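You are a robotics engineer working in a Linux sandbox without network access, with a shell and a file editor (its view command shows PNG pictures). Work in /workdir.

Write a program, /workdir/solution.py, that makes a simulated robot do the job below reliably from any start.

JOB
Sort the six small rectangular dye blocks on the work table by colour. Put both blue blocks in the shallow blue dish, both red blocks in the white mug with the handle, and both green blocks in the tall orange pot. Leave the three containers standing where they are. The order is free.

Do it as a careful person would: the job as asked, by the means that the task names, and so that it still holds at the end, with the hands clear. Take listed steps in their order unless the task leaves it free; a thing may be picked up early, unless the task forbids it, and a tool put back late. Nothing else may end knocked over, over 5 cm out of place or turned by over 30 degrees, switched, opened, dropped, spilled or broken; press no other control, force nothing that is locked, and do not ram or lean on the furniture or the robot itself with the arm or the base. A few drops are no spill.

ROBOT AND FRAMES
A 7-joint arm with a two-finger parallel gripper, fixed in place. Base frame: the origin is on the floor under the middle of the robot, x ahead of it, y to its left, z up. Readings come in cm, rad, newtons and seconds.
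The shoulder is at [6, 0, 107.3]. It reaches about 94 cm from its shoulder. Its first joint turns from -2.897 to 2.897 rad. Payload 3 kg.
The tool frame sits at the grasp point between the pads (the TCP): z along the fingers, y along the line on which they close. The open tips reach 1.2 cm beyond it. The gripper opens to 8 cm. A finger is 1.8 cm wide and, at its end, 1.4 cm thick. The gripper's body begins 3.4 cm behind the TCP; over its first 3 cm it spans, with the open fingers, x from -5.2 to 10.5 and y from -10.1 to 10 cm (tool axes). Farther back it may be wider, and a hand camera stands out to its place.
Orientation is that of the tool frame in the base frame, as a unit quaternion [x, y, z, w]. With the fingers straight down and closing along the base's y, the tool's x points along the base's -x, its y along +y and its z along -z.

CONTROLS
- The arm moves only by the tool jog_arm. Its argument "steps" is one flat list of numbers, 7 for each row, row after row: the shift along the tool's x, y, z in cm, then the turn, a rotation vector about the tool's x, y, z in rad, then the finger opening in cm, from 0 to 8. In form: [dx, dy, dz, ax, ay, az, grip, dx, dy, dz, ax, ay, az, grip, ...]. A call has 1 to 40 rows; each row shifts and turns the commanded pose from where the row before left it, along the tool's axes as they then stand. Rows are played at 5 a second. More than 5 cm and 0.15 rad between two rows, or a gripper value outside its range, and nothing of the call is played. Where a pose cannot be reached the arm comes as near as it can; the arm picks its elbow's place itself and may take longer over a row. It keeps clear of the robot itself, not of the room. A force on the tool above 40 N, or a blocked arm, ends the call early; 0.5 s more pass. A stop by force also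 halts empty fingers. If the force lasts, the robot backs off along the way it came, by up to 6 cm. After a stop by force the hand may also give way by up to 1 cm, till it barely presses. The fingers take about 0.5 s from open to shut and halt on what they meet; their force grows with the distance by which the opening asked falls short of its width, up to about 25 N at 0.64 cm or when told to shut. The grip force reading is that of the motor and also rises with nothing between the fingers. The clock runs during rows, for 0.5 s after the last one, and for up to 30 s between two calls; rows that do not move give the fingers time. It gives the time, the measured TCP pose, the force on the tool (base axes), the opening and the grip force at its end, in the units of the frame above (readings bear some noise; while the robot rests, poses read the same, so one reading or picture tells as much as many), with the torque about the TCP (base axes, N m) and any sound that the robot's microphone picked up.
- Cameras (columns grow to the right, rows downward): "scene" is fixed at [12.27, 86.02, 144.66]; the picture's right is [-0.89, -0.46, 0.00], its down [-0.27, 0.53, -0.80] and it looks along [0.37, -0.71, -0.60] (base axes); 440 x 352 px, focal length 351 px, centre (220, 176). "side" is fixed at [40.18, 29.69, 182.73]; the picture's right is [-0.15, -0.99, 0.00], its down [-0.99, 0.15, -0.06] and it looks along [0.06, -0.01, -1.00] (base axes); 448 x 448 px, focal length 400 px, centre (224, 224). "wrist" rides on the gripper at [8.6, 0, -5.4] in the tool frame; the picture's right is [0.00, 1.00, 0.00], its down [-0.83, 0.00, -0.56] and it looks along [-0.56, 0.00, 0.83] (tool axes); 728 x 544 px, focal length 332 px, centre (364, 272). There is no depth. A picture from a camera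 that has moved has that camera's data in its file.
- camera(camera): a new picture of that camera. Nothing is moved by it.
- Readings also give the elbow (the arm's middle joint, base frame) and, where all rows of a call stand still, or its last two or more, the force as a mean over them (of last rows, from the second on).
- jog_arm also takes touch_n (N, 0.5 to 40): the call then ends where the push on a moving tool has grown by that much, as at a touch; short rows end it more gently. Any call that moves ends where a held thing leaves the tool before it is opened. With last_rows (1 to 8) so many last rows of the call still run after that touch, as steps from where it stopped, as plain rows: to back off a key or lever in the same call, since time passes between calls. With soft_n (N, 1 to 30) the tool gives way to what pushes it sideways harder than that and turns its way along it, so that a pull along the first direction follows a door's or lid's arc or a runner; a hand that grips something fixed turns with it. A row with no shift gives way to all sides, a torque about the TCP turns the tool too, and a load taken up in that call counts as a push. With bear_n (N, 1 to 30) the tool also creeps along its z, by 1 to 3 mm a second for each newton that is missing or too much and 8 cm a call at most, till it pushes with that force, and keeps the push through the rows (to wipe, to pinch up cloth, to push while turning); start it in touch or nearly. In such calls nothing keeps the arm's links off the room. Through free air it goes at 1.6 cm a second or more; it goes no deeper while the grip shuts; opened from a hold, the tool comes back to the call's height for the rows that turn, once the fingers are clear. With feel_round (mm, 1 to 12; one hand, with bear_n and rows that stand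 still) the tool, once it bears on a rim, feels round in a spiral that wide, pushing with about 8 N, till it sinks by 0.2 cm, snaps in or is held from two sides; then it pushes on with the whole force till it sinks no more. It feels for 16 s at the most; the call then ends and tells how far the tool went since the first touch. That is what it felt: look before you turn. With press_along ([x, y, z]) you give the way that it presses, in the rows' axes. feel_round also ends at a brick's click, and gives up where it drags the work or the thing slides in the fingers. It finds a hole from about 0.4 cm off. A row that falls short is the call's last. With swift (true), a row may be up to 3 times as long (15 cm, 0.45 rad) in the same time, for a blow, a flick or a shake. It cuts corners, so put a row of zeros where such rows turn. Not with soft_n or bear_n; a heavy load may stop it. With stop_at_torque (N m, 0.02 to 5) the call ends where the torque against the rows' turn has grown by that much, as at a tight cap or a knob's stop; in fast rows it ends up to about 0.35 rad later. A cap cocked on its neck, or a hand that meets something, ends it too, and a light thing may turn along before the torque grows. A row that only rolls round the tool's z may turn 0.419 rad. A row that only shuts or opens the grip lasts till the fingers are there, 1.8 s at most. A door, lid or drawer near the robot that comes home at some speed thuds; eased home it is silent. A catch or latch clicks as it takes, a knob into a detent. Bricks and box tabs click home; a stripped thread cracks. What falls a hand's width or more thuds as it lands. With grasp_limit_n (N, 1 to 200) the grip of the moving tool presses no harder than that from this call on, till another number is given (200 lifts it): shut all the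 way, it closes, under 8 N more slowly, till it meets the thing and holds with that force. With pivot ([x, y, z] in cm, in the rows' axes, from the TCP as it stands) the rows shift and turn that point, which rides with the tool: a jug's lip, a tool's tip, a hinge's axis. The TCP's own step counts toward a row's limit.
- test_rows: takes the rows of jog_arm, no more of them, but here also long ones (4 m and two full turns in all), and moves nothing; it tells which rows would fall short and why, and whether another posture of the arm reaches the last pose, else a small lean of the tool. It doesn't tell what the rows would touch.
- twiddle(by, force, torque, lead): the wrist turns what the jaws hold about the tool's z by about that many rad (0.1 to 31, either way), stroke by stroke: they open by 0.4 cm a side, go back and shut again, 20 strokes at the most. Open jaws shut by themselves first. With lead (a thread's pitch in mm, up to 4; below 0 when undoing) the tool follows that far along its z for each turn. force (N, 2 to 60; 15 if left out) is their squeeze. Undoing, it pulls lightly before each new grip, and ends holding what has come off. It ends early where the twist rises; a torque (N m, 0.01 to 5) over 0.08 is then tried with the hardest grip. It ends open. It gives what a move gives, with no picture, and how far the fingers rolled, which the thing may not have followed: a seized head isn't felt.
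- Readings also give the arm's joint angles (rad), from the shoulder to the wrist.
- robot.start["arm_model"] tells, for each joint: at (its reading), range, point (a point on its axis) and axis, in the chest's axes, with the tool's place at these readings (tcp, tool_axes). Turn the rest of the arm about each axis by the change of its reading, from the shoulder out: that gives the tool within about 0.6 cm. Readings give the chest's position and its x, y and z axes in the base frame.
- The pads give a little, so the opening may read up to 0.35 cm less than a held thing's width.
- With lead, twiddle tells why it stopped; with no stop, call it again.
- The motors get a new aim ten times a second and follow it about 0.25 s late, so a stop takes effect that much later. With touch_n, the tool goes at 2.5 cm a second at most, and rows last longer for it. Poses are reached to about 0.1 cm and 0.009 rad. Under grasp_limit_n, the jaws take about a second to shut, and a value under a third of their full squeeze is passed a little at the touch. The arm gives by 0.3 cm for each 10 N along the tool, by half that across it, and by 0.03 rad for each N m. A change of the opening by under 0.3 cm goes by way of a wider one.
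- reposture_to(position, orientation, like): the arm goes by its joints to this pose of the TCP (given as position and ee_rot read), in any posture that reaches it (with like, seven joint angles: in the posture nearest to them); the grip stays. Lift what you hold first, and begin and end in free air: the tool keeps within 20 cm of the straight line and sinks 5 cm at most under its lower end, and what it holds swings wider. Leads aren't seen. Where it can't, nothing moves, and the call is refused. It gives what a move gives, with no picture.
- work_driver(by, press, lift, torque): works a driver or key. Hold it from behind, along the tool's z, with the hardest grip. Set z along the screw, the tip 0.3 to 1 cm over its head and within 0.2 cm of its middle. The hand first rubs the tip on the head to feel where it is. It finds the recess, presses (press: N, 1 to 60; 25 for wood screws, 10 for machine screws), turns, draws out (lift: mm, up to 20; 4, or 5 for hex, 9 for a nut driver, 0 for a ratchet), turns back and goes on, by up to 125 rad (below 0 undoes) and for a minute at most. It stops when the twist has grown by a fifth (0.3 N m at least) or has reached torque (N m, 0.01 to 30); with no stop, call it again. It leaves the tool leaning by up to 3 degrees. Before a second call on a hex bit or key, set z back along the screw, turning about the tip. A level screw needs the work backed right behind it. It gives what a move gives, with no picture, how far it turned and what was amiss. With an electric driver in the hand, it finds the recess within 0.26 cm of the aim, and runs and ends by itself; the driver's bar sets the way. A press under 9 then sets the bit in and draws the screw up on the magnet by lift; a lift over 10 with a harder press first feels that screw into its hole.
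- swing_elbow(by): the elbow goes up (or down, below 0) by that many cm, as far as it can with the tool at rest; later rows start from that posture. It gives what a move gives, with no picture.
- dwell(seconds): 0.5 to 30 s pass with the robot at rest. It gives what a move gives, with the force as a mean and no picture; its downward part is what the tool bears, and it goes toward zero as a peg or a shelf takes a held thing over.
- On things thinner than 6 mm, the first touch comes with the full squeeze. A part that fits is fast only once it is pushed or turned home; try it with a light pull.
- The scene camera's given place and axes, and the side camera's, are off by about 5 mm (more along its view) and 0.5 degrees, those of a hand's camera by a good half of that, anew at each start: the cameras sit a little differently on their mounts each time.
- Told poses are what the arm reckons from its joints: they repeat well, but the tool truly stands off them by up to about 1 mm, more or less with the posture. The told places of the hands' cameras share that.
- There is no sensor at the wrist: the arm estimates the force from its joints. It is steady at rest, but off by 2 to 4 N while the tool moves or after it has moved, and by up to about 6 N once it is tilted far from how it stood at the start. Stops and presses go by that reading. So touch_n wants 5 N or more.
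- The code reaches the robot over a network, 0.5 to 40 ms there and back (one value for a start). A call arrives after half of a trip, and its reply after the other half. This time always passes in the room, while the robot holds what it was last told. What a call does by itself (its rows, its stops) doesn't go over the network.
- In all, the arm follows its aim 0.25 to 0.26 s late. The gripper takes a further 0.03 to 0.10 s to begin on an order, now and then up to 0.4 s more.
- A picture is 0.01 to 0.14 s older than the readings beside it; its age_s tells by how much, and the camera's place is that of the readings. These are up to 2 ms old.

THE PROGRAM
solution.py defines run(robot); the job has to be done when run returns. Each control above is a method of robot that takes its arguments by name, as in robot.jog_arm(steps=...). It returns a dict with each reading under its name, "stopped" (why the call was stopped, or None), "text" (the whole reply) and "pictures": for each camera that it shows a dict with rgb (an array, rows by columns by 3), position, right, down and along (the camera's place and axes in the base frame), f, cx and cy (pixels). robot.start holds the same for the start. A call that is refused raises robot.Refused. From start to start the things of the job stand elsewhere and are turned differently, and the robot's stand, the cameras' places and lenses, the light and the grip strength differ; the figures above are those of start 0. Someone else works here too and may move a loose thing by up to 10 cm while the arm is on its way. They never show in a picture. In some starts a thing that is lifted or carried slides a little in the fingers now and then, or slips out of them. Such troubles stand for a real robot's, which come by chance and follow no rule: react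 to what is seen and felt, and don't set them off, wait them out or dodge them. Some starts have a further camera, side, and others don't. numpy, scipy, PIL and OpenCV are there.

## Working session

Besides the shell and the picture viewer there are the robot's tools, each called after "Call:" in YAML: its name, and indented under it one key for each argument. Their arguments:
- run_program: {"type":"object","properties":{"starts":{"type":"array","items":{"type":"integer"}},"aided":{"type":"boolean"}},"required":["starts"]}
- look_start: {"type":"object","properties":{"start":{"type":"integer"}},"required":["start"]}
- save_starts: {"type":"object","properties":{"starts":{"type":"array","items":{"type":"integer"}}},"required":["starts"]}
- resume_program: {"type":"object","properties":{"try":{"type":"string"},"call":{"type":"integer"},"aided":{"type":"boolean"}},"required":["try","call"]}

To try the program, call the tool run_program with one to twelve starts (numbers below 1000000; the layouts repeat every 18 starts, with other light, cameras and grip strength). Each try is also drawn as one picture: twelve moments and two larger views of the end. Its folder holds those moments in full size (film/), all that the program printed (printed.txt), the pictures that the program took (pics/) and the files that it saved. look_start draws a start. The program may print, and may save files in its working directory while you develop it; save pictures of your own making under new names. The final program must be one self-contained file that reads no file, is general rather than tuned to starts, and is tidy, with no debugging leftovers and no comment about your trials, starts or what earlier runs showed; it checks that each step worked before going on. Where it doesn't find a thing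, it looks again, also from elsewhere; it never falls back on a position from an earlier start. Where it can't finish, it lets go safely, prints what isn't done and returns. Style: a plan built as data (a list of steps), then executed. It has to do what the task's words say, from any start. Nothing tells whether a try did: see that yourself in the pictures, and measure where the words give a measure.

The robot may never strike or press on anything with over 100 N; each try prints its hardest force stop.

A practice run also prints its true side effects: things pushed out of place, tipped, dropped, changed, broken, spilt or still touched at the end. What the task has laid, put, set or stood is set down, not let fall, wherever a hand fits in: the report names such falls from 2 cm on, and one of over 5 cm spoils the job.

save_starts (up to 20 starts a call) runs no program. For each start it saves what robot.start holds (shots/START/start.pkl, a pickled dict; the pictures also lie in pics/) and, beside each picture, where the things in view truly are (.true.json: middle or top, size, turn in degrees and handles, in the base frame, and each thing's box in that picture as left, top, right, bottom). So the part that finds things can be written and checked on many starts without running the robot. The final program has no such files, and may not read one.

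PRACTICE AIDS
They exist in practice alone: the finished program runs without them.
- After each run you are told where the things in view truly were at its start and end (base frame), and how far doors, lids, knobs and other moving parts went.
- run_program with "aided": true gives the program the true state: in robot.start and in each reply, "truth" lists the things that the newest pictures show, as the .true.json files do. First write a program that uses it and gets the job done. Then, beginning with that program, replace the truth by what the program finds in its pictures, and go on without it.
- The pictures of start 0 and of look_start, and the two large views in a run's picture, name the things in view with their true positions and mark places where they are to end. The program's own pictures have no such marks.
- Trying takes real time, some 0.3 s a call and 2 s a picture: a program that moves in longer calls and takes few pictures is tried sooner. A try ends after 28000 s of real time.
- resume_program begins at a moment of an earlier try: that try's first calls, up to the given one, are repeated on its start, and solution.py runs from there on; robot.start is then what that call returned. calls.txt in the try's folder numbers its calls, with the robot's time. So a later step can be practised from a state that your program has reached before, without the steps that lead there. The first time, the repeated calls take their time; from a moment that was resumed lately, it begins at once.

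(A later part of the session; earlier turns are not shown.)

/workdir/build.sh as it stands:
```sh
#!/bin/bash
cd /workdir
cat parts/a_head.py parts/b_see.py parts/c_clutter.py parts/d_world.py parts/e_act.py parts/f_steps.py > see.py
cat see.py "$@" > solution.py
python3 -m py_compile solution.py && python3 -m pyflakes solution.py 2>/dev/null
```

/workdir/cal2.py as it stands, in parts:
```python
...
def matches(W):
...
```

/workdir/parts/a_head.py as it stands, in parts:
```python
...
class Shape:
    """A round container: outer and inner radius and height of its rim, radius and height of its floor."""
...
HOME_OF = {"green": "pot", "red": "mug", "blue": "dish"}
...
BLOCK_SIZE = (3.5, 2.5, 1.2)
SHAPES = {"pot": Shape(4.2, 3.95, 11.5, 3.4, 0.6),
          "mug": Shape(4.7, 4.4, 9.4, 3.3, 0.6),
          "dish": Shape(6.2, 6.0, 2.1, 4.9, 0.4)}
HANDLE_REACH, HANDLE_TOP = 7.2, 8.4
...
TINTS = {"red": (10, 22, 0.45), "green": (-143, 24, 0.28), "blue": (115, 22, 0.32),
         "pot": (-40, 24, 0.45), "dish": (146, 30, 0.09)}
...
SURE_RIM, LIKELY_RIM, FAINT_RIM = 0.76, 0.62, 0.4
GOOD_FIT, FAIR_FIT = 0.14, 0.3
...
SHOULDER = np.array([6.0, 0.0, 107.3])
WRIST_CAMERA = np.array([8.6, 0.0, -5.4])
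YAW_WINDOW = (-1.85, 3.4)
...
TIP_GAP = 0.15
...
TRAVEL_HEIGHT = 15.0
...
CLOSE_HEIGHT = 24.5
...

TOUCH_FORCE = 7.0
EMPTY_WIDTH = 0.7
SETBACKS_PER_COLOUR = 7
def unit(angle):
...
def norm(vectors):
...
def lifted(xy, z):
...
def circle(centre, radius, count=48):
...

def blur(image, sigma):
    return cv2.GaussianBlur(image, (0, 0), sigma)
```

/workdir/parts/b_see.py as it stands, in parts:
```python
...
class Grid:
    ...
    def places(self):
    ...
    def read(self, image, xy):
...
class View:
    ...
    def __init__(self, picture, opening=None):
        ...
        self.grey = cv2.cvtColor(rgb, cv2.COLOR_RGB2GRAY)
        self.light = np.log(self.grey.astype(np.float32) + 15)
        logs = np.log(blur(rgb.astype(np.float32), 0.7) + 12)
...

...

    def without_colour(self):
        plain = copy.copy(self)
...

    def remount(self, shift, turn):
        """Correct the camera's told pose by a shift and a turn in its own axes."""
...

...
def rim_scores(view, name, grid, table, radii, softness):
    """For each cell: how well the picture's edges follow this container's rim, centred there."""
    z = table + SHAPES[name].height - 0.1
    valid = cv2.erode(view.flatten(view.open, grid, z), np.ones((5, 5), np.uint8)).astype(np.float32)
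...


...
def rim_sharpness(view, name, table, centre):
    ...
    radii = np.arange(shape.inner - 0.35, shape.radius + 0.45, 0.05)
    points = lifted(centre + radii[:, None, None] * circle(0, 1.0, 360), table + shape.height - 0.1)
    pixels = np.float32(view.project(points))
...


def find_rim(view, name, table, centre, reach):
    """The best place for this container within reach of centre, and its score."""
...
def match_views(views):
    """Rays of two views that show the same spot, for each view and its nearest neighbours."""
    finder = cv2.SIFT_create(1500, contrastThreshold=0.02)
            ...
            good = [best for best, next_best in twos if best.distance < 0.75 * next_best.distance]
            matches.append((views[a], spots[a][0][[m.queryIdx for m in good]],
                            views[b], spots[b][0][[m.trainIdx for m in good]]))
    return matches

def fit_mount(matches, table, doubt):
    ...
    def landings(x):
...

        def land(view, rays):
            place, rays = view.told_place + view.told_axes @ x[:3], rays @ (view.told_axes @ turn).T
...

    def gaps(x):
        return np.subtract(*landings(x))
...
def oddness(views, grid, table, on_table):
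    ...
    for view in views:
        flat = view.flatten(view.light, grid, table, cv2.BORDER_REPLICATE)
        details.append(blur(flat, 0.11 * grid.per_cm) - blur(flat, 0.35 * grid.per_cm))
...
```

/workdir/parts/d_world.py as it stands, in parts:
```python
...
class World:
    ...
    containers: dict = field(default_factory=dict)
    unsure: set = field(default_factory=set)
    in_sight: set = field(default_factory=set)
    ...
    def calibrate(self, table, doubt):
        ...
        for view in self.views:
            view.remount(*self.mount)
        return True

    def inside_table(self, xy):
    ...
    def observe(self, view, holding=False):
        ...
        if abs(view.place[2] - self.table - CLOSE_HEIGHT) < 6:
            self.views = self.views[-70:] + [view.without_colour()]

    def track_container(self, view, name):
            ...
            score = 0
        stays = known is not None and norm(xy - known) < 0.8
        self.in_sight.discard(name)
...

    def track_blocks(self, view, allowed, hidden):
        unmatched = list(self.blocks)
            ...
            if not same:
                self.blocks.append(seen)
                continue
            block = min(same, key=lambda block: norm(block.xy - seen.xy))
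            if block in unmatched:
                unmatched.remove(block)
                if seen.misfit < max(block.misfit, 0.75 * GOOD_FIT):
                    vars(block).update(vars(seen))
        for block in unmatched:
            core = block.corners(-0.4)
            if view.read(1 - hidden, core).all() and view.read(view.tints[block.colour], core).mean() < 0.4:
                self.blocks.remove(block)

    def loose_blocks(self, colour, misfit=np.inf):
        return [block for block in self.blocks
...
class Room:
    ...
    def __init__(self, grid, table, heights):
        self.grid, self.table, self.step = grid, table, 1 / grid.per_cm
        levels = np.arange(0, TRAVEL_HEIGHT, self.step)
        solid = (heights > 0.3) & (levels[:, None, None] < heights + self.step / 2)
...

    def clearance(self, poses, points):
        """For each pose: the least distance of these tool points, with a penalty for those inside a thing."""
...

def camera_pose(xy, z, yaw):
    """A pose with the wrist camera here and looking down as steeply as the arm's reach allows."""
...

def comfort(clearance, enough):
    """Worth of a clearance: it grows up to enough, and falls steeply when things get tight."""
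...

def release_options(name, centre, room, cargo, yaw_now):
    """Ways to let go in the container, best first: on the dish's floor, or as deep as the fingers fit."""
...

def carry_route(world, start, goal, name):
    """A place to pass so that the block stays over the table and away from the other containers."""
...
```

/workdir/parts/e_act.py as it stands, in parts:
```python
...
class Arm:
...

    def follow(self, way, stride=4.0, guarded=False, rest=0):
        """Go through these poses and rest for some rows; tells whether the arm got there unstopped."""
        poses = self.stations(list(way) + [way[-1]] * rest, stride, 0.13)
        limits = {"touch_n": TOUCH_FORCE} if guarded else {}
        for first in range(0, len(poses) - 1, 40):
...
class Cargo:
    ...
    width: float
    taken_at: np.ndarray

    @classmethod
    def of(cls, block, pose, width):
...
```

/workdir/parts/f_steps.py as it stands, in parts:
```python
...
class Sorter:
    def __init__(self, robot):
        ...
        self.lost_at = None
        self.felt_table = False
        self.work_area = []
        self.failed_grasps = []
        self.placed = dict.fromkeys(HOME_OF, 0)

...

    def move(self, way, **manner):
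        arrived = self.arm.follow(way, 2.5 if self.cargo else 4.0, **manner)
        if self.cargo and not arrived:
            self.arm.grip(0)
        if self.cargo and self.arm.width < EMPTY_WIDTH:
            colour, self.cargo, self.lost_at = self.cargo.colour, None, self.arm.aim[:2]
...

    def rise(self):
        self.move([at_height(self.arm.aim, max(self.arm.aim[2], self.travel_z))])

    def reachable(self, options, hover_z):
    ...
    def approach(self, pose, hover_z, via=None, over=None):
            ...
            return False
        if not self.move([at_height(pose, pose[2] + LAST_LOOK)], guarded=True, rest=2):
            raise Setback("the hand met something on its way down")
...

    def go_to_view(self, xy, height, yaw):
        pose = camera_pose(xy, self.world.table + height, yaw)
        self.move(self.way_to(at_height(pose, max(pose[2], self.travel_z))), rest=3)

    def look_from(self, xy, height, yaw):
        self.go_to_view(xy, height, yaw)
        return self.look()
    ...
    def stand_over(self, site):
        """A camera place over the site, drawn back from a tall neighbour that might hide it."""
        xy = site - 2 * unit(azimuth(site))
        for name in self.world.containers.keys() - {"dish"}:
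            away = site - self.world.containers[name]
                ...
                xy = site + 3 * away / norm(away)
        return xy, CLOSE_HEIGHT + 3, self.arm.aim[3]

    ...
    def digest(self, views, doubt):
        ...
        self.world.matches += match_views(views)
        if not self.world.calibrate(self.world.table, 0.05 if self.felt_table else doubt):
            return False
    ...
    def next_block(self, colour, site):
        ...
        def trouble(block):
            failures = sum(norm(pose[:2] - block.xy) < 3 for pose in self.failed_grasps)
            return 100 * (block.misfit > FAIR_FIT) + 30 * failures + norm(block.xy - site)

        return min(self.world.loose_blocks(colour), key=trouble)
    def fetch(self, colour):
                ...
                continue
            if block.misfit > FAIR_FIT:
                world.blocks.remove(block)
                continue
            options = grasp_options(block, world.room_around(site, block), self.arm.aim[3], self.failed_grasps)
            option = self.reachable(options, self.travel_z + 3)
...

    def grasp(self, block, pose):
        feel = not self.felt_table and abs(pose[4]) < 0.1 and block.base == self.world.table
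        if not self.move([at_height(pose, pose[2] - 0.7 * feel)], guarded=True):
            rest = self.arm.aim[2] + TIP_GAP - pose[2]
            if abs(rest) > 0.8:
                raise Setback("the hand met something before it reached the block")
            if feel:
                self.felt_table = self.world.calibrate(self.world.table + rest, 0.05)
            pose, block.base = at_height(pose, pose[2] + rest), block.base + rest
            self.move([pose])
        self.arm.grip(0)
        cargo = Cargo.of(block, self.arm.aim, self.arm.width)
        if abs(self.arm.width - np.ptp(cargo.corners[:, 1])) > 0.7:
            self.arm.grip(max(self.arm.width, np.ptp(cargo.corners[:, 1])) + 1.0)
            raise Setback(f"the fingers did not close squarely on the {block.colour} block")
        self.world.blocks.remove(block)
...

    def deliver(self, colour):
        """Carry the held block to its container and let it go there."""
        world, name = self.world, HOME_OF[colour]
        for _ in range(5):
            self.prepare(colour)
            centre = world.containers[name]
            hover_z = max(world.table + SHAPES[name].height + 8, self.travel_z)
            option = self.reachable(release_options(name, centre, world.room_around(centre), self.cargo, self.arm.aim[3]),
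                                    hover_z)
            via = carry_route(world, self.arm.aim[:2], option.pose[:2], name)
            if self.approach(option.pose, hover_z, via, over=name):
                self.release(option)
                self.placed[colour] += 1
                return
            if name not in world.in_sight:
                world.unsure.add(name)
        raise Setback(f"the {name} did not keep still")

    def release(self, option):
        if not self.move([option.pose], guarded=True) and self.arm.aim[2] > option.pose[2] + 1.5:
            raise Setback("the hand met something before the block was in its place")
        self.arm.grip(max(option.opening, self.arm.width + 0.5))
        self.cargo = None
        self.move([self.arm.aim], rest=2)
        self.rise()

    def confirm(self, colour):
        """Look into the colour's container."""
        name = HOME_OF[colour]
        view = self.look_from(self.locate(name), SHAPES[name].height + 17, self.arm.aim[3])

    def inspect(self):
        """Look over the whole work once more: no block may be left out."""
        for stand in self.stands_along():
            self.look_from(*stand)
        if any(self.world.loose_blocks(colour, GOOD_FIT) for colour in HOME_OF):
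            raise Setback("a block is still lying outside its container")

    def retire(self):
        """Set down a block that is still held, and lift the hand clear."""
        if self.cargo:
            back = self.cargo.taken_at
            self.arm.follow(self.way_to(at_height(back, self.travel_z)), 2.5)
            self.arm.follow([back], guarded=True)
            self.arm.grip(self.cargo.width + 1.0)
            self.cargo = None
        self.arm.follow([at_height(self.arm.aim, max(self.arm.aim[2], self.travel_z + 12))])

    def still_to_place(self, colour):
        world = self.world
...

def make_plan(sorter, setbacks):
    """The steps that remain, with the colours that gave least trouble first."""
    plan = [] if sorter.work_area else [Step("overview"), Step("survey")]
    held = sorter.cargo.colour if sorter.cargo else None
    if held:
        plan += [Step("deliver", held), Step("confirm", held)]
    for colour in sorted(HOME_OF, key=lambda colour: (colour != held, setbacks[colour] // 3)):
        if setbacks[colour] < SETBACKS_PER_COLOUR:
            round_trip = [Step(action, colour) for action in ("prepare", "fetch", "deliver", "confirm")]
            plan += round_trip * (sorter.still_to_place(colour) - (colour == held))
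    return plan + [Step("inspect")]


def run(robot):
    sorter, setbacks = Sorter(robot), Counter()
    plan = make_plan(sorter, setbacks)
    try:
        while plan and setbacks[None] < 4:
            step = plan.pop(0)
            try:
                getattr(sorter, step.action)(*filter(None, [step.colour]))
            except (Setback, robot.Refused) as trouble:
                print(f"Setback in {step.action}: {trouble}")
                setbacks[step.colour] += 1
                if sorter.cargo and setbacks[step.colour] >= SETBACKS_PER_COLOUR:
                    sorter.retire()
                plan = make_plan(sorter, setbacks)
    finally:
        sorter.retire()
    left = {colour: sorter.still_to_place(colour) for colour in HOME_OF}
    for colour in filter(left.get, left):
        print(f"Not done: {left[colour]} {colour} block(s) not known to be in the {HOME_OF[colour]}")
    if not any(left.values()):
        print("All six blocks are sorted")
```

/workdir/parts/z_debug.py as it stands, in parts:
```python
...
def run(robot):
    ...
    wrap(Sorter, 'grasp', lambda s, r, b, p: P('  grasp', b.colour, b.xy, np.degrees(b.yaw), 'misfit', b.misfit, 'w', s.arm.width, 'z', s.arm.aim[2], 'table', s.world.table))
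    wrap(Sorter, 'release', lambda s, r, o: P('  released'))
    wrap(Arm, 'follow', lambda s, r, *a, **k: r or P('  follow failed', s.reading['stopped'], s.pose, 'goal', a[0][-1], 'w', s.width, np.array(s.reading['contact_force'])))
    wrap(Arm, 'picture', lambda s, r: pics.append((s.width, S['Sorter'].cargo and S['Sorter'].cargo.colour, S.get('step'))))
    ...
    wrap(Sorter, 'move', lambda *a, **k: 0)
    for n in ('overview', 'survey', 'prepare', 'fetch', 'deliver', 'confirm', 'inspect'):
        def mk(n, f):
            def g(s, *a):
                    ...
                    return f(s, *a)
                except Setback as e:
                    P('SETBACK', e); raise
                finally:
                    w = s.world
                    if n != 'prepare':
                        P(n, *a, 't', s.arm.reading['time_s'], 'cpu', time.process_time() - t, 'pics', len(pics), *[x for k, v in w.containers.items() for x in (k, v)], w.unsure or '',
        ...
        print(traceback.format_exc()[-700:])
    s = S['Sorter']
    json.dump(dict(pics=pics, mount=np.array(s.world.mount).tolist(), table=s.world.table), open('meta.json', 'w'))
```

```bash
cd /workdir && python3 - <<'EOF'
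def sub(path,*pairs):
    s=open(path).read()
    for a,b in pairs:
        if isinstance(a,tuple):
            i=s.index(a[0]); j=s.index(a[1],i) if a[1] else len(s); s=s[:i]+b+s[j:]
        else:
            assert a in s,(path,a); s=s.replace(a,b)
    open(path,'w').write(s)
open('sub.py','w').write('''def sub(path,*pairs):
    s=open(path).read()
    for a,b in pairs:
        if isinstance(a,tuple):
            i=s.index(a[0]); j=s.index(a[1],i) if a[1] else len(s); s=s[:i]+b+s[j:]
        else:
            assert a in s,(path,a); s=s.replace(a,b)
    open(path,'w').write(s)
''')
sub('parts/a_head.py',('Shape(4.7, 4.4, 9.4,','Shape(4.7, 4.4, 9.45,'),('Shape(6.2, 6.0, 2.1,','Shape(6.2, 6.0, 2.05,'),
 ('def blur(','''def log_light(grey):
    return np.log(grey.astype(np.float32) + 15)


def blur('''),
 ('TOUCH_FORCE = 7.0\n','''# Shift per row
FREE_STRIDE, CARRY_STRIDE, GUARDED_STRIDE, CREEP_STRIDE = 4.0, 2.5, 0.45, 0.07

TOUCH_FORCE = 7.0
'''))
sub('parts/b_see.py',
 ('z = table + SHAPES[name].height - 0.1','z = table + SHAPES[name].height'),('table + shape.height - 0.1)','table + shape.height)'),
 ('self.light = np.log(self.grey.astype(np.float32) + 15)','self.light = log_light(self.grey)'),
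 (('    def without_colour','    def remount'),'''    def slim(self):
        """A copy that keeps only what is needed to compare views."""
        view = copy.copy(self)
        view.light = view.chroma = view.tints = view.pale = view.smooth = view.open = None
        return view

'''),
 ('view.flatten(view.light, grid, table, cv2.BORDER_REPLICATE)','view.flatten(log_light(view.grey), grid, table, cv2.BORDER_REPLICATE)'),
 ('"""Rays of two views that show the same spot, for each view and its nearest neighbours."""','"""For each view and its nearest neighbours: both cameras as told, with their rays to the same spots."""'),
 (('            matches.append((views[a]','    return matches'),'''            matches.append(((views[a].told_place, views[a].told_axes, spots[a][0][[m.queryIdx for m in good]]),
                            (views[b].told_place, views[b].told_axes, spots[b][0][[m.trainIdx for m in good]])))
'''),
 (('        def land(view, rays)','    def gaps'),'''        def land(place, axes, rays):
            place, rays = place + axes @ x[:3], rays @ (axes @ turn).T
            return place[:2] + rays[:, :2] * (x[6] - place[2]) / np.minimum(rays[:, 2:], -1e-3)

        return np.concatenate([np.stack([land(*first), land(*second)]) for first, second in matches], 1)

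'''),
 ('''def find_rim(''','''def filled_area(view, colour, centre, table):
    """The area on the floor of the colour's container that stands out in this colour."""
    shape = SHAPES[HOME_OF[colour]]
    grid = Grid(centre, shape.inner, 10)
    hue = view.chroma @ unit(np.radians(TINTS[colour][0])).astype(np.float32)
    flat = view.flatten(hue, grid, table + shape.floor + BLOCK_SIZE[2], cv2.BORDER_REPLICATE)
    inside = norm(grid.places() - centre) < shape.floor_radius + 0.4
    return np.sum(flat[inside] > np.percentile(flat[inside], 30) + 0.25) / grid.per_cm ** 2


def find_rim('''))
sub('parts/d_world.py',
 ('    unsure: set = field','    doubts: dict = field(default_factory=dict)\n    unsure: set = field'),
 ('self.views = self.views[-70:] + [view.without_colour()]','self.views = self.views[-80:] + [view.slim()]'),
 ('''        view.remount(*self.mount)
        for name in SHAPES:''','''        view.remount(*self.mount)
        self.in_sight = set()
        for name in SHAPES:'''),
 (('        stays = known is not None','    def track_blocks'),'''        above = max(view.place[2] - self.table - SHAPES[name].height, 1.0)
        doubt = 0.1 + 0.15 * norm(xy - view.place[:2]) / above + 0.3 * (score < SURE_RIM) + 0.02 * max(above - 22, 0)
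        stays = known is not None and norm(xy - known) < 0.5 + np.hypot(doubt, self.doubts[name])
        if score > (FAINT_RIM if stays else SURE_RIM):
            self.in_sight.add(name)
            self.unsure.discard(name)
            if stays:
                gain = 1 / (1 + doubt ** 2 / (self.doubts[name] ** 2 + 0.06 ** 2))
                xy, doubt = known + gain * (xy - known), doubt * np.sqrt(gain)
            elif name == "mug" and known is not None:
                self.views, self.studied = [], []
            self.containers[name], self.doubts[name] = xy, doubt
        elif known is not None:
            plain = view.read(view.open, self.rim(name)).mean() > 0.85 and norm(known - view.place[:2]) < 1.5 * above
            if plain or score > LIKELY_RIM:
                self.unsure.add(name)

'''),
 ('''                self.blocks.append(seen)
''','''                self.blocks.append(seen)
                self.in_sight.add(seen)
'''),
 ('''                unmatched.remove(block)
''','''                unmatched.remove(block)
                self.in_sight.add(block)
'''),
 (('            if view.read(1 - hidden, core).all()','    def loose_blocks'),'''            covered = any(norm(block.xy - self.containers[name]) < 4 for name in self.containers.keys() - {"dish"})
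            if not covered and view.read(view.tints[block.colour] & allowed, core).mean() > 0.4:
                self.in_sight.add(block)
            elif covered or view.read(1 - hidden, core).all():
                self.blocks.remove(block)

'''),
 (('        levels = np.arange(0, TRAVEL','    def clearance'),'''        levels = np.arange(0, TRAVEL_HEIGHT, self.step, dtype=np.float32)[:, None, None]
        tops = np.round(heights / self.step) * self.step
        self.distances = np.full((len(levels), *heights.shape), 99, np.float32)
        for top in np.unique(tops[heights > 0.3]):
            aside = cv2.distanceTransform(np.uint8(tops < top), cv2.DIST_L2, cv2.DIST_MASK_PRECISE) * self.step
            np.minimum(self.distances, np.hypot(aside, np.maximum(levels - float(top), 0)), out=self.distances)

'''),
 (('def camera_pose','def comfort'),'''def camera_pose(xy, z, yaws):
    """A pose with the wrist camera here, at the first of the yaws that lets it look down most steeply."""
    for back, tilt, yaw in itertools.product(np.arange(0, 30, 2.0), (0.3, 0.15, 0.0), yaws):
        pose = np.r_[0, 0, 0, np.clip(yaw, azimuth(xy) - 1.55, azimuth(xy) + 3.1), tilt, 0]
        pose[:3] = lifted(xy - back * unit(azimuth(xy)), z) - axes_of(pose) @ WRIST_CAMERA
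        if norm(wrist_of(pose) - SHOULDER) < 69.5:
            break
    return pose


'''),
 (('def release_options','def carry_route'),'''def setting_poses(spots, floor, cargo, opening):
    """Poses that rest the held block at these spots, and the effort of each."""
    yaws = azimuth(spots[0]) + np.arange(*YAW_WINDOW, np.radians(10))
    tilts = {round(tilt, 2) for tilt in (cargo.tilt, cargo.tilt / 2, 0.0, -0.25, 0.25, 0.5)}
    poses = np.array([(*spot, 0, yaw, tilt, 0) for spot in spots for yaw in yaws for tilt in tilts])
    spread = norm(poses[:, :2] - spots[0])
    poses[:, :2] -= (axes_of(poses) @ cargo.corners.mean(0))[:, :2]
    poses[:, 2] = floor + 0.05 - (np.vstack([cargo.corners, finger_skin(opening)]) @ axes_of(poses)[:, 2].T).min(0)
    return poses, 1.2 * np.abs(poses[:, 4] - cargo.tilt) + 0.2 * np.abs(poses[:, 4]) - 0.25 * np.minimum(spread, 2.3)


def sinking_poses(centre, rim, cargo):
    """Poses with the held block in the mouth of a tall container, and the effort of each: deeper is better."""
    yaws = azimuth(centre) + np.arange(*YAW_WINDOW, np.radians(10))
    poses = np.array([(*centre, rim - depth, yaw, tilt, 0)
                      for depth in np.arange(-0.5, 2.1, 0.25) for yaw in yaws for tilt in (0, -0.2, 0.2, -0.4, 0.4)])
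    poses[:, :2] -= (axes_of(poses) @ cargo.corners.mean(0))[:, :2] / 2
    return poses, 1.5 * np.abs(poses[:, 4]) + 0.25 * (poses[:, 2] - rim)


def release_options(world, name, cargo, yaw_now):
    """Ways to let go, best first: deep in the pot or mug, on the dish's floor, or with no name back on the table."""
    centre = world.containers[name] if name else cargo.taken_at[:2]
    opening = cargo.width + (0.55 if name in ("pot", "mug") else 0.8)
    if name == "dish":
        spots = np.vstack([centre, circle(centre, 1.4, 8), circle(centre, 2.3, 12)])
        poses, effort = setting_poses(spots, world.table + SHAPES[name].floor, cargo, opening)
    elif name:
        poses, effort = sinking_poses(centre, world.table + SHAPES[name].height, cargo)
    else:
        spots = np.vstack([circle(centre, 3, 8), circle(centre, 7, 12)])
        free = world.inside_table(spots) > 3
        for other, place in world.containers.items():
            free &= norm(spots - place) > SHAPES[other].radius + 3
        poses, effort = setting_poses(np.vstack([centre, spots[free]]), world.table, cargo, opening)
    room = world.room_around(centre)
    edges = np.vstack([(a + b) / 2 for a, b in itertools.combinations_with_replacement(cargo.corners, 2)])
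    body, fingers = room.body_clearance(poses), room.clearance(poses, np.vstack([finger_skin(opening), edges]))
    worth = comfort(body, 1.5) + 2 * comfort(fingers, 0.55) - effort - 0.03 * np.abs(poses[:, 3] - yaw_now)
    worth[~in_reach(poses)] = -np.inf
    return ranked(poses, np.full(len(poses), opening), np.minimum(body, fingers + 0.2), worth)


'''))
sub('parts/e_act.py',
 ('def follow(self, way, stride=4.0, guarded=False, rest=0):','def follow(self, way, stride=FREE_STRIDE, rest=0):'),
 ('if guarded else {}','if stride <= GUARDED_STRIDE else {}'),
 ('''"""Go through these poses and rest for some rows; tells whether the arm got there unstopped."""''','''"""Go through these poses and rest for some rows; tells whether the arm got there. Slow moves stop at a touch."""'''),
 ('    taken_at: np.ndarray\n','    taken_at: np.ndarray\n    tries: int = 0\n'))
sub('parts/f_steps.py',
 ('        self.felt_table = False\n','        self.felt_table = None\n'),
 ('        self.failed_grasps = []\n','        self.attempts, self.failed_grasps = [], []\n'),
 ('''    def move(self, way, **manner):
        arrived = self.arm.follow(way, 2.5 if self.cargo else 4.0, **manner)
''','''    def move(self, way, stride=None, rest=0):
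        arrived = self.arm.follow(way, stride or (CARRY_STRIDE if self.cargo else FREE_STRIDE), rest)
'''),
 ('''    def rise(self):
        self.move([at_height(self.arm.aim, max(self.arm.aim[2], self.travel_z))])
''','''    def rise(self, extra=0.0):
        self.move([at_height(self.arm.aim, max(self.arm.aim[2], self.travel_z + extra))])

    def lower(self, pose, creep):
        """Go down to the pose, creeping for the last stretch; tells whether nothing was touched."""
        return self.move([at_height(pose, pose[2] + creep)], GUARDED_STRIDE) and self.move([pose], CREEP_STRIDE)
'''),
 ('LAST_LOOK)], guarded=True, rest=2)','LAST_LOOK)], GUARDED_STRIDE, rest=2)'),
 ('''    def go_to_view(self, xy, height, yaw):
        pose = camera_pose(xy, self.world.table + height, yaw)
''','''    def go_to_view(self, xy, height, yaw=None):
        yaws = [yaw] if yaw is not None else self.arm.aim[3] + np.array([0, 0.6, -0.6, 1.2, -1.2, 1.8, 2.4, 3.0])
        pose = camera_pose(xy, self.world.table + height, yaws)
'''),
 ('''    def look_from(self, xy, height, yaw):
        self.go_to_view(xy, height, yaw)''','''    def look_from(self, *stand):
        self.go_to_view(*stand)'''),
 ('return xy, CLOSE_HEIGHT + 3, self.arm.aim[3]','return xy, CLOSE_HEIGHT + 3'),
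 ('        xy = site - 2 * unit(azimuth(site))\n','        xy = site\n'),
 ('if not self.world.calibrate(self.world.table, 0.05 if self.felt_table else doubt):','if not self.world.calibrate(*((self.felt_table, 0.01) if self.felt_table else (self.world.table, doubt))):'),
 ('''            failures = sum(norm(pose[:2] - block.xy) < 3 for pose in self.failed_grasps)
            return 100 * (block.misfit > FAIR_FIT) + 30 * failures + norm(block.xy - site)
''','''            attempts = sum(norm(xy - block.xy) < 3 for xy in self.attempts)
            return 200 * (block.misfit > FAIR_FIT) + 60 * (attempts // 2) + norm(block.xy - site)
'''),
 ('''            if block.misfit > FAIR_FIT:
                world.blocks.remove(block)
                continue
''','''            if block.misfit > FAIR_FIT or block not in world.in_sight:
                world.blocks.remove(block)
                continue
            self.attempts.append(site)
'''),
 (('    def grasp(','        self.arm.grip(0)\n        cargo'),'''    def grasp(self, block, pose):
        """Go down round the block and shut the fingers; the first upright grasp also feels for the table."""
        feel = not self.felt_table and abs(pose[4]) < 0.1 and not self.world.in_dish(block.xy)
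        if not self.lower(at_height(pose, pose[2] - 0.7 * feel), 0.4 + 0.7 * feel):
            error = self.arm.aim[2] + TIP_GAP - pose[2]
            if abs(error) > 0.65:
                raise Setback("the hand met something before it reached the block")
            if feel:
                self.felt_table = self.world.table + error
                self.world.calibrate(self.felt_table, 0.01)
            block.base += error
            self.move([at_height(pose, pose[2] + error)])
'''),
 ('            self.arm.grip(max(self.arm.width, np.ptp(cargo.corners[:, 1])) + 1.0)\n','            self.arm.grip(min(max(self.arm.width, np.ptp(cargo.corners[:, 1])) + 1.0, 8.0))\n'),
 (('    def deliver(','    def inspect'),'''    def deliver(self, colour):
        """Carry the held block to its container and let it go there."""
        world, name = self.world, HOME_OF[colour]
        self.cargo.tries += 1
        hover_z = max(world.table + SHAPES[name].height + 8, self.travel_z)
        for _ in range(5):
            self.prepare(colour)
            option = self.reachable(release_options(world, name, self.cargo, self.arm.aim[3]), hover_z)
            if self.approach(option.pose, hover_z, carry_route(world, self.arm.aim[:2], option.pose[:2], name), name):
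                self.release(option, creep=1.0 if name == "dish" else 0.0)
                self.placed[colour] += 1
                return
            if name not in world.in_sight:
                world.unsure.add(name)
        raise Setback(f"the {name} did not keep still")

    def put_back(self, colour):
        """Set the held block down on the table again, near where it was taken."""
        self.cargo.tries += 1
        self.lost_at = self.cargo.taken_at[:2]
        for _ in range(3):
            option = self.reachable(release_options(self.world, None, self.cargo, self.arm.aim[3]), self.travel_z)
            if self.approach(option.pose, self.travel_z + 3):
                return self.release(option, creep=1.0)
        raise Setback(f"no place kept free for the {colour} block")

    def release(self, option, creep):
        """Go the last way down, open, rise, and make sure that the block has left the fingers."""
        if not self.lower(option.pose, creep) and self.arm.aim[2] > option.pose[2] + 1.5:
            raise Setback("the hand met something before the block was in its place")
        cargo, self.cargo = self.cargo, None
        self.arm.grip(min(max(option.opening, self.arm.width + 0.55), 8.0))
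        self.move([self.arm.aim], rest=2)
        self.move([at_height(self.arm.aim, self.arm.aim[2] + 5.5)], 1.5)
        self.arm.grip(0)
        if self.arm.width > EMPTY_WIDTH:
            self.cargo = replace(cargo, width=self.arm.width)
            raise Setback("the block stayed in the fingers")

    def confirm(self, colour):
        """Look into the colour's container: it must hold something of that colour now."""
        world, name = self.world, HOME_OF[colour]
        for _ in range(3):
            view = self.look_from(self.locate(name), max(SHAPES[name].height + 17, CLOSE_HEIGHT))
            if name in world.in_sight and norm(world.containers[name] - view.place[:2]) < 3.5:
                if filled_area(view, colour, world.containers[name], world.table) < 2.0:
                    self.placed[colour] = 0
                    raise Setback(f"no {colour} block is seen in the {name}")
                return

'''),
 (('    def retire(','    def still_to_place'),'''    def retire(self):
        """Lift the hand clear; a block that is still held first goes straight back to where it lay."""
        if self.cargo:
            back, width, self.cargo = self.cargo.taken_at, self.cargo.width, None
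            self.move(self.way_to(at_height(back, self.travel_z)), CARRY_STRIDE)
            self.lower(back, 1.0)
            self.arm.grip(width + 1.0)
        self.rise(extra=12)

'''),
 (('def make_plan',None),'''def make_plan(sorter, setbacks):
    """The steps that remain, with the colours that gave least trouble first."""
    plan = [] if sorter.work_area else [Step("overview"), Step("survey")]
    left = Counter({colour: sorter.still_to_place(colour) for colour in HOME_OF})
    if sorter.cargo:
        held, tries = sorter.cargo.colour, sorter.cargo.tries
        if tries < 2:
            plan += [Step("deliver", held), Step("confirm", held)]
            left[held] -= 1
        else:
            plan += [Step("put_back", held) if tries < 4 else Step("retire")]
    for colour in sorted(HOME_OF, key=lambda colour: setbacks[colour] // 3):
        if setbacks[colour] < SETBACKS_PER_COLOUR:
            plan += [Step(action, colour) for action in ("prepare", "fetch", "deliver", "confirm")] * left[colour]
    return plan + [Step("inspect")]


def execute(sorter, step):
    """Carry out one step; tells whether it worked."""
    try:
        getattr(sorter, step.action)(*([step.colour] if step.colour else []))
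    except Exception as trouble:
        print(f"Setback in {step.action}: {trouble}")
        return False
    return True


def run(robot):
    sorter, setbacks = Sorter(robot), Counter()
    plan = make_plan(sorter, setbacks)
    while plan and setbacks[None] < 4:
        step = plan.pop(0)
        if not execute(sorter, step):
            setbacks[step.colour] += 1
            plan = make_plan(sorter, setbacks)
    execute(sorter, Step("retire"))
    left = {colour: sorter.still_to_place(colour) for colour in HOME_OF}
    for colour in filter(left.get, left):
        print(f"Not done: {left[colour]} {colour} block(s) not known to be in the {HOME_OF[colour]}")
    if not any(left.values()):
        print("All six blocks are sorted")
'''))
sub('parts/z_debug.py',
 ("lambda s, r, o: P('  released')","lambda s, r, o, **k: 0"),
 ("""                except Setback as e:
                    P('SETBACK', e); raise
""","""                except Setback as e:
                    P('SETBACK', e); raise
                except Exception:
                    P('BUG', traceback.format_exc()[-700:]); print('BUG'); raise
"""),
 ("'confirm', 'inspect')","'confirm', 'inspect', 'put_back')"),
 ("s.reading['stopped'], s.pose","(s.reading['stopped'] or '')[:70], s.pose"),
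 ("    s = S['Sorter']\n","    s = S['Sorter']\n    import resource; P('maxrss', resource.getrusage(0).ru_maxrss // 1024)\n"),
 ("    try:\n        _run","    fa = filled_area\n    def fa2(*a):\n        r = fa(*a); P('  filled', r); return r\n    run.__globals__['filled_area'] = fa2\n    try:\n        _run"))
EOF
./build.sh parts/z_debug.py; cat > lg.sh <<'EOF'
#!/bin/bash
# compact log summary for a run prefix
for d in $(ls -d /workdir/runs/$1_start* | sort -V); do echo "== ${d##*/} $(grep -h maxrss $d/log.txt) filled $(grep -h filled $d/log.txt | awk '{printf "%s ",$2}') clear $(grep -h option $d/log.txt | awk '{printf "%s ",$NF}')"; grep -h "SETBACK\|BUG\|changed \|failed\|Error" $d/log.txt | cut -c1-210; done
EOF
chmod +x lg.sh
```

```text
(no output)
```

Call:
run_program:
  starts: [8]
  aided: true

```text
start 8: the program ran to its end; ended at 448 s after 268 calls; force stops 0; side effects: none; picture: runs/011_start8/film.png
truly, at the start (base frame, cm): dye block middle [40.5, 44.9, 76.6], turned 13.0 degrees; white mug middle [50.3, 47.3, 80.7], turned -45.0 degrees; dye block middle [53.9, 23.1, 76.6], turned -17.0 degrees; dye block middle [39.7, 38.2, 76.6], turned 121.0 degrees; wax cube dish middle [60.7, 33.9, 77.1], turned 47.0 degrees; dye block middle [59.7, 16.0, 76.6], turned 16.0 degrees; dye block middle [42.1, 30.1, 76.6], turned 36.0 degrees; tool pot middle [76.1, 21.3, 81.8], turned -91.0 degrees; dye block middle [43.6, 53.8, 76.6], turned -24.0 degrees
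truly, at the end (base frame, cm): dye block middle [49.0, 48.0, 78.4], turned 11.0 degrees; white mug middle [50.3, 47.3, 80.7], turned -45.0 degrees; dye block middle [49.5, 48.1, 77.2], turned -18.0 degrees; dye block middle [59.4, 34.0, 77.0], turned 86.0 degrees; wax cube dish middle [60.7, 33.9, 77.1], turned 47.0 degrees; dye block middle [63.0, 33.9, 77.0], turned 5.0 degrees; dye block middle [76.4, 21.3, 77.2], turned 20.0 degrees; tool pot middle [76.1, 21.3, 81.8], turned -91.0 degrees; dye block middle [75.4, 22.1, 78.4], turned -18.0 degrees; scouring sponge middle [104.6, 9.9, 77.6]; stain remover spray trigger middle [111.6, 0.7, 94.0], turned to -0.0 degrees (shut 0.0, open 20.0); paper towel middle [83.7, 42.2, 76.0], its own corners [[68.9, 43.8, 76.0], [82.1, 27.4, 76.0], [98.4, 40.6, 76.0], [85.3, 57.0, 76.0]], 100% lying open; small dosing cup middle [110.9, 31.7, 78.2], turned -105.0 degrees; stain remover spray middle [114.6, 1.5, 87.2], turned 15.0 degrees; silicone mat middle [107.8, 37.0, 76.1], turned -105.0 degrees
truly, parts that move: stain remover spray trigger turns from 0 (shut) to 20 (open) degrees: -0 at the start, -0 to -0 on the way, -0 at the end
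All six blocks are sorted
```

```bash
cd /workdir && ./lg.sh 011
```

```text
== 011_start8 maxrss 370 filled 10.64 13.47 7.85 10.58 7.78 15.77  clear 3.13 0.76 1.18 0.81 2.69 0.76 1.45 0.81 3.22 0.81 3.54 0.95 
  follow failed stopped in row 14: the force on the tool changed by as much as was ask [42.13, 30.11, 77.25, 0.63, -0.0, -0.0] goal [42.17, 30.14, 76.69, 0.63, 0.0, 0.0] w 3.77 [-1.2, 1.0, 0.6]
```

```bash
cd /workdir && (nohup sh -c 'for i in $(seq 1 400); do echo $(pgrep -fc robot_link) $(free -m | awk "/Mem/{print \$3}"); sleep 5; done' > /tmp/mon.txt 2>&1 &) ; echo ok
```

```text
ok
```

Call:
run_program:
  starts: [181,182,186,187,189,190,191,192]

```text
start 181: the program ran to its end; ended at 448 s after 272 calls; force stops 0; side effects: none; picture: runs/012_start181/film.png
truly, at the start (base frame, cm): dye block middle [39.9, 48.8, 76.6], turned 115.0 degrees; white mug middle [56.3, 41.6, 80.7], turned -73.0 degrees; dye block middle [63.9, 16.8, 76.6], turned 141.0 degrees; dye block middle [38.4, 34.2, 76.6], turned 1.0 degrees; wax cube dish middle [69.0, 26.3, 77.1], turned -58.0 degrees; dye block middle [65.6, 10.0, 76.6], turned -165.0 degrees; dye block middle [51.4, 22.4, 76.6], turned -2.0 degrees; tool pot middle [78.8, 15.0, 81.8], turned 95.0 degrees; dye block middle [31.5, 44.6, 76.6], turned -79.0 degrees
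truly, at the end (base frame, cm): dye block middle [56.0, 42.8, 78.4], turned 105.0 degrees; white mug middle [56.3, 41.6, 80.7], turned -73.0 degrees; dye block middle [56.0, 42.7, 77.2], turned 144.0 degrees; dye block middle [71.0, 25.1, 77.0], turned 156.0 degrees; wax cube dish middle [69.0, 26.3, 77.1], turned -58.0 degrees; dye block middle [66.6, 26.2, 77.0], turned -174.0 degrees; dye block middle [78.8, 14.9, 77.2], turned -15.0 degrees; tool pot middle [78.8, 14.9, 81.8], turned 94.0 degrees; dye block middle [78.8, 15.1, 78.4], turned -74.0 degrees; paper towel middle [87.2, 38.6, 76.0], its own corners [[72.5, 40.2, 76.0], [85.6, 23.9, 76.0], [102.0, 37.0, 76.0], [88.8, 53.4, 76.0]], 100% lying open; scouring sponge middle [108.2, 6.4, 77.6]; stain remover spray trigger middle [115.1, -2.9, 94.0], turned to -0.0 degrees (shut 0.0, open 20.0); bamboo skewer middle [99.8, 50.0, 87.0], turned -105.0 degrees; small dosing cup middle [114.4, 28.1, 78.2], turned -105.0 degrees; silicone mat middle [111.4, 33.4, 76.1], turned -105.0 degrees; stain remover spray middle [118.1, -2.1, 87.2], turned 15.0 degrees
truly, parts that move: stain remover spray trigger turns from 0 (shut) to 20 (open) degrees: -0 at the start, -0 to -0 on the way, -0 at the end
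All six blocks are sorted

start 182: the program ran to its end; ended at 450 s after 272 calls; force stops 0; side effects: none; picture: runs/012_start182/film.png
truly, at the start (base frame, cm): dye block middle [47.1, 2.4, 76.6], turned -90.0 degrees; white mug middle [62.7, 6.7, 80.7], turned 42.0 degrees; dye block middle [52.6, -31.2, 76.6], turned 57.0 degrees; dye block middle [48.3, -9.6, 76.6], turned 25.0 degrees; wax cube dish middle [64.0, -20.0, 77.1], turned -90.0 degrees; dye block middle [54.6, -43.8, 76.6], turned 75.0 degrees; dye block middle [51.0, -15.0, 76.6], turned -90.0 degrees; tool pot middle [65.9, -36.5, 81.8], turned -63.0 degrees; dye block middle [47.6, 8.5, 76.6], turned -107.0 degrees
truly, at the end (base frame, cm): dye block middle [61.8, 6.0, 78.4], turned -90.0 degrees; white mug middle [62.7, 6.7, 80.7], turned 42.0 degrees; dye block middle [61.8, 5.9, 77.2], turned 61.0 degrees; dye block middle [62.9, -21.9, 77.0], turned 55.0 degrees; wax cube dish middle [64.0, -20.0, 77.1], turned -90.0 degrees; dye block middle [65.1, -18.1, 77.0], turned 65.0 degrees; dye block middle [65.9, -36.5, 77.2], turned -98.0 degrees; tool pot middle [65.9, -36.5, 81.8], turned -63.0 degrees; dye block middle [66.2, -36.3, 78.4], turned -78.0 degrees; scouring sponge middle [76.0, -67.0, 77.6]; paper towel middle [84.0, -29.4, 76.0], its own corners [[74.7, -17.8, 76.0], [72.4, -38.7, 76.0], [93.3, -40.9, 76.0], [95.6, -20.1, 76.0]], 100% lying open; small dosing cup middle [95.8, -56.1, 78.2], turned -150.0 degrees; silicone mat middle [97.4, -50.2, 76.1], turned -150.0 degrees; stain remover spray middle [77.0, -80.0, 87.2], turned -30.0 degrees; round cork trivet middle [93.9, -65.4, 76.5], turned -150.0 degrees; pink flower candle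 middle [101.6, -30.4, 79.8], turned -150.0 degrees
All six blocks are sorted

start 186: the program ran to its end; ended at 456 s after 280 calls; force stops 0; side effects: none; picture: runs/012_start186/film.png
truly, at the start (base frame, cm): dye block middle [31.7, 40.7, 76.6], turned -22.0 degrees; white mug middle [41.1, 57.8, 80.7], turned 45.0 degrees; dye block middle [51.0, 21.7, 76.6], turned -164.0 degrees; dye block middle [47.1, 41.3, 76.6], turned -113.0 degrees; wax cube dish middle [72.1, 26.3, 77.1], turned -135.0 degrees; dye block middle [59.6, 27.6, 76.6], turned -154.0 degrees; dye block middle [47.0, 28.9, 76.6], turned 26.0 degrees; tool pot middle [75.0, 11.1, 81.8], turned -131.0 degrees; dye block middle [26.7, 46.6, 76.6], turned 84.0 degrees
truly, at the end (base frame, cm): dye block middle [40.3, 57.1, 78.4], turned 13.0 degrees; white mug middle [41.1, 57.8, 80.7], turned 45.0 degrees; dye block middle [40.6, 57.1, 77.2], turned -167.0 degrees; dye block middle [70.9, 24.3, 77.0], turned -114.0 degrees; wax cube dish middle [72.1, 26.3, 77.1], turned -135.0 degrees; dye block middle [74.1, 27.5, 77.0], turned -154.0 degrees; dye block middle [75.0, 11.2, 77.2], turned 14.0 degrees; tool pot middle [75.0, 11.1, 81.8], turned -131.0 degrees; dye block middle [74.9, 11.1, 78.4], turned 83.0 degrees; stain remover spray trigger middle [111.6, 0.6, 94.0], turned to -0.0 degrees (shut 0.0, open 20.0); scouring sponge middle [104.7, 9.9, 77.6]; paper towel middle [83.7, 42.2, 76.0], its own corners [[68.9, 43.8, 76.0], [82.1, 27.4, 76.0], [98.5, 40.6, 76.0], [85.3, 56.9, 76.0]], 100% lying open; stain remover spray middle [114.6, 1.4, 87.2], turned 15.0 degrees; small dosing cup middle [110.9, 31.6, 78.2], turned -105.0 degrees; silicone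 mat middle [107.9, 36.9, 76.1], turned -105.0 degrees; round cork trivet middle [116.2, 23.7, 76.5], turned -105.0 degrees
truly, parts that move: stain remover spray trigger turns from 0 (shut) to 20 (open) degrees: -0 at the start, -0 to -0 on the way, -0 at the end
All six blocks are sorted

start 187: the program ran to its end; ended at 431 s after 264 calls; force stops 0; side effects: none; picture: runs/012_start187/film.png
truly, at the start (base frame, cm): dye block middle [33.1, 40.9, 76.6], turned -82.0 degrees; white mug middle [51.8, 45.6, 80.7], turned -57.0 degrees; dye block middle [54.3, 25.2, 76.6], turned 53.0 degrees; dye block middle [42.2, 39.5, 76.6], turned 114.0 degrees; wax cube dish middle [62.9, 34.6, 77.1], turned -45.0 degrees; dye block middle [61.8, 14.3, 76.6], turned -71.0 degrees; dye block middle [48.2, 27.7, 76.6], turned 175.0 degrees; tool pot middle [68.9, 22.5, 81.8], turned -44.0 degrees; dye block middle [38.0, 49.3, 76.6], turned -33.0 degrees
truly, at the end (base frame, cm): dye block middle [51.1, 46.6, 78.4], turned -90.0 degrees; white mug middle [51.8, 45.6, 80.7], turned -57.0 degrees; dye block middle [51.1, 46.1, 77.2], turned 90.0 degrees; dye block middle [62.9, 36.1, 77.0], turned 15.0 degrees; wax cube dish middle [62.9, 34.6, 77.1], turned -45.0 degrees; dye block middle [64.1, 32.7, 77.0], turned -155.0 degrees; dye block middle [68.9, 22.5, 77.2], turned 173.0 degrees; tool pot middle [68.9, 22.5, 81.8], turned -44.0 degrees; dye block middle [68.9, 22.5, 78.4], turned -46.0 degrees; paper towel middle [83.7, 42.2, 76.0], its own corners [[68.9, 43.8, 76.0], [82.1, 27.4, 76.0], [98.5, 40.6, 76.0], [85.3, 56.9, 76.0]], 100% lying open; silicone mat middle [107.9, 36.9, 76.1], turned -105.0 degrees; small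 dosing cup middle [110.9, 31.6, 78.2], turned -105.0 degrees; silicone flower mould middle [96.7, 54.0, 79.6], turned -105.0 degrees; broken cork trivet middle [94.8, 51.9, 76.3], turned -105.0 degrees
All six blocks are sorted

start 189: the program ran to its end; ended at 438 s after 272 calls; force stops 0; side effects: none; picture: runs/012_start189/film.png
truly, at the start (base frame, cm): dye block middle [32.1, 42.9, 76.6], turned 146.0 degrees; white mug middle [51.2, 48.7, 80.7], turned 143.0 degrees; dye block middle [55.8, 19.4, 76.6], turned 151.0 degrees; dye block middle [44.0, 41.3, 76.6], turned 83.0 degrees; wax cube dish middle [63.4, 30.5, 77.1], turned -27.0 degrees; dye block middle [73.4, 13.0, 76.6], turned 136.0 degrees; dye block middle [48.4, 30.2, 76.6], turned -48.0 degrees; tool pot middle [77.8, 22.6, 81.8], turned -45.0 degrees; dye block middle [32.5, 52.3, 76.6], turned -88.0 degrees
truly, at the end (base frame, cm): dye block middle [52.1, 48.1, 78.4], turned 120.0 degrees; white mug middle [51.2, 48.7, 80.7], turned 143.0 degrees; dye block middle [52.2, 48.0, 77.2], turned -180.0 degrees; dye block middle [63.4, 32.9, 77.0], turned 82.0 degrees; wax cube dish middle [63.4, 30.5, 77.1], turned -27.0 degrees; dye block middle [62.2, 28.5, 77.0], turned 152.0 degrees; dye block middle [77.8, 22.6, 77.2], turned -58.0 degrees; tool pot middle [77.9, 22.7, 81.8], turned -45.0 degrees; dye block middle [77.9, 22.7, 78.4], turned -88.0 degrees; scouring sponge middle [104.7, 9.9, 77.6]; paper towel middle [83.7, 42.2, 76.0], its own corners [[68.9, 43.8, 76.0], [82.1, 27.4, 76.0], [98.5, 40.6, 76.0], [85.3, 56.9, 76.0]], 100% lying open; stain remover spray trigger middle [111.6, 0.6, 94.0], turned to -0.0 degrees (shut 0.0, open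 20.0); small dosing cup middle [110.9, 31.6, 78.2], turned -105.0 degrees; bamboo skewer middle [96.3, 53.5, 87.0], turned -105.0 degrees; silicone mat middle [107.9, 36.9, 76.1], turned -105.0 degrees; stain remover spray middle [114.6, 1.4, 87.2], turned 15.0 degrees
truly, parts that move: stain remover spray trigger turns from 0 (shut) to 20 (open) degrees: -0 at the start, -0 to -0 on the way, -0 at the end
All six blocks are sorted

start 190: the program ran to its end; ended at 447 s after 272 calls; force stops 0; side effects: none; picture: runs/012_start190/film.png
truly, at the start (base frame, cm): dye block middle [50.7, -5.7, 76.6], turned -52.0 degrees; white mug middle [61.4, 4.8, 80.7], turned -57.0 degrees; dye block middle [58.3, -36.2, 76.6], turned 64.0 degrees; dye block middle [52.3, -12.4, 76.6], turned -68.0 degrees; wax cube dish middle [64.0, -25.0, 77.1], turned -90.0 degrees; dye block middle [46.7, -37.8, 76.6], turned 73.0 degrees; dye block middle [48.1, -24.0, 76.6], turned -175.0 degrees; tool pot middle [54.9, -48.6, 81.8], turned -127.0 degrees; dye block middle [48.6, 5.0, 76.6], turned 5.0 degrees; tabbed wick middle [73.6, -5.4, 79.0], turned -90.0 degrees; tabbed wick middle [74.5, 1.2, 79.0], turned -90.0 degrees; tabbed wick middle [77.2, -2.9, 79.0], turned -90.0 degrees
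truly, at the end (base frame, cm): dye block middle [60.8, 5.8, 78.4], turned -60.0 degrees; white mug middle [61.4, 4.8, 80.7], turned -57.0 degrees; dye block middle [60.8, 5.7, 77.2], turned 80.0 degrees; dye block middle [62.9, -23.0, 77.0], turned -70.0 degrees; wax cube dish middle [64.0, -25.0, 77.1], turned -90.0 degrees; dye block middle [64.0, -27.4, 77.0], turned 101.0 degrees; dye block middle [54.8, -48.5, 77.2], turned 180.0 degrees; tool pot middle [54.9, -48.6, 81.8], turned -127.0 degrees; dye block middle [54.8, -48.5, 78.4], turned 0.0 degrees; stain remover spray trigger middle [74.3, -83.5, 94.0], turned to -0.0 degrees (shut 0.0, open 20.0); scouring sponge middle [76.0, -72.0, 77.6]; paper towel middle [84.0, -34.4, 76.0], its own corners [[74.7, -22.8, 76.0], [72.4, -43.7, 76.0], [93.3, -46.0, 76.0], [95.6, -25.1, 76.0]], 100% lying open; stain remover spray middle [77.0, -85.0, 87.2], turned -30.0 degrees; small dosing cup middle [95.8, -61.1, 78.2], turned -150.0 degrees
truly, parts that move: stain remover spray trigger turns from 0 (shut) to 20 (open) degrees: -0 at the start, -0 to -0 on the way, -0 at the end
All six blocks are sorted

start 191: the program ran to its end; ended at 443 s after 272 calls; force stops 0; side effects: none; picture: runs/012_start191/film.png
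truly, at the start (base frame, cm): dye block middle [42.6, 56.0, 76.6], turned -56.0 degrees; white mug middle [53.8, 46.5, 80.7], turned 35.0 degrees; dye block middle [58.1, 31.9, 76.6], turned -31.0 degrees; dye block middle [35.3, 44.1, 76.6], turned 132.0 degrees; wax cube dish middle [66.5, 38.2, 77.1], turned -45.0 degrees; dye block middle [69.6, 24.2, 76.6], turned 146.0 degrees; dye block middle [48.0, 34.0, 76.6], turned 50.0 degrees; tool pot middle [79.2, 18.0, 81.8], turned 13.0 degrees; dye block middle [36.0, 54.2, 76.6], turned -117.0 degrees
truly, at the end (base frame, cm): dye block middle [52.8, 46.4, 78.4], turned -95.0 degrees; white mug middle [53.8, 46.5, 80.7], turned 35.0 degrees; dye block middle [52.9, 45.9, 77.2], turned -33.0 degrees; dye block middle [65.3, 40.1, 77.0], turned 126.0 degrees; wax cube dish middle [66.5, 38.2, 77.1], turned -45.0 degrees; dye block middle [68.4, 37.0, 77.0], turned 147.0 degrees; dye block middle [79.2, 18.0, 77.2], turned 48.0 degrees; tool pot middle [79.2, 18.0, 81.8], turned 13.0 degrees; dye block middle [79.1, 18.1, 78.4], turned -103.0 degrees; scouring sponge middle [108.2, 13.4, 77.6]; stain remover spray trigger middle [115.1, 4.2, 94.0], turned to -0.0 degrees (shut 0.0, open 20.0); paper towel middle [87.2, 45.7, 76.0], its own corners [[72.5, 47.3, 76.0], [85.6, 30.9, 76.0], [102.0, 44.1, 76.0], [88.8, 60.5, 76.0]], 100% lying open; stain remover spray middle [118.1, 4.9, 87.2], turned 15.0 degrees
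truly, parts that move: stain remover spray trigger turns from 0 (shut) to 20 (open) degrees: -0 at the start, -0 to -0 on the way, -0 at the end
All six blocks are sorted

start 192: the program ran to its end; ended at 443 s after 277 calls; force stops 0; side effects: none; picture: runs/012_start192/film.png
truly, at the start (base frame, cm): dye block middle [38.6, 42.3, 76.6], turned -114.0 degrees; white mug middle [51.6, 41.7, 80.7], turned -135.0 degrees; dye block middle [73.3, 24.1, 76.6], turned -176.0 degrees; dye block middle [43.4, 33.2, 76.6], turned 106.0 degrees; wax cube dish middle [66.5, 31.1, 77.1], turned -45.0 degrees; dye block middle [73.2, 5.4, 76.6], turned 92.0 degrees; dye block middle [56.8, 23.3, 76.6], turned -102.0 degrees; tool pot middle [82.3, 16.5, 81.8], turned 168.0 degrees; dye block middle [38.7, 49.2, 76.6], turned -52.0 degrees
truly, at the end (base frame, cm): dye block middle [52.4, 42.5, 78.4], turned -104.0 degrees; white mug middle [51.6, 41.7, 80.7], turned -135.0 degrees; dye block middle [52.3, 42.7, 77.2], turned -163.0 degrees; dye block middle [64.5, 30.0, 77.0], turned 121.0 degrees; wax cube dish middle [66.5, 31.1, 77.1], turned -45.0 degrees; dye block middle [66.4, 33.3, 77.0], turned 92.0 degrees; dye block middle [82.3, 16.6, 77.2], turned -102.0 degrees; tool pot middle [82.3, 16.5, 81.8], turned 168.0 degrees; dye block middle [82.1, 16.8, 78.4], turned -42.0 degrees; scouring sponge middle [108.2, 6.4, 77.6]; stain remover spray trigger middle [115.1, -2.9, 94.0], turned to -0.0 degrees (shut 0.0, open 20.0); paper towel middle [87.2, 38.6, 76.0], its own corners [[72.5, 40.2, 76.0], [85.6, 23.9, 76.0], [102.0, 37.0, 76.0], [88.8, 53.4, 76.0]], 100% lying open; stain remover spray middle [118.1, -2.1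, 87.2], turned 15.0 degrees; small dosing cup middle [114.4, 28.1, 78.2], turned -105.0 degrees; bamboo skewer middle [99.8, 50.0, 87.0], turned -105.0 degrees; silicone mat middle [111.4, 33.4, 76.1], turned -105.0 degrees
truly, parts that move: stain remover spray trigger turns from 0 (shut) to 20 (open) degrees: -0 at the start, -0 to -0 on the way, -0 at the end
All six blocks are sorted
```

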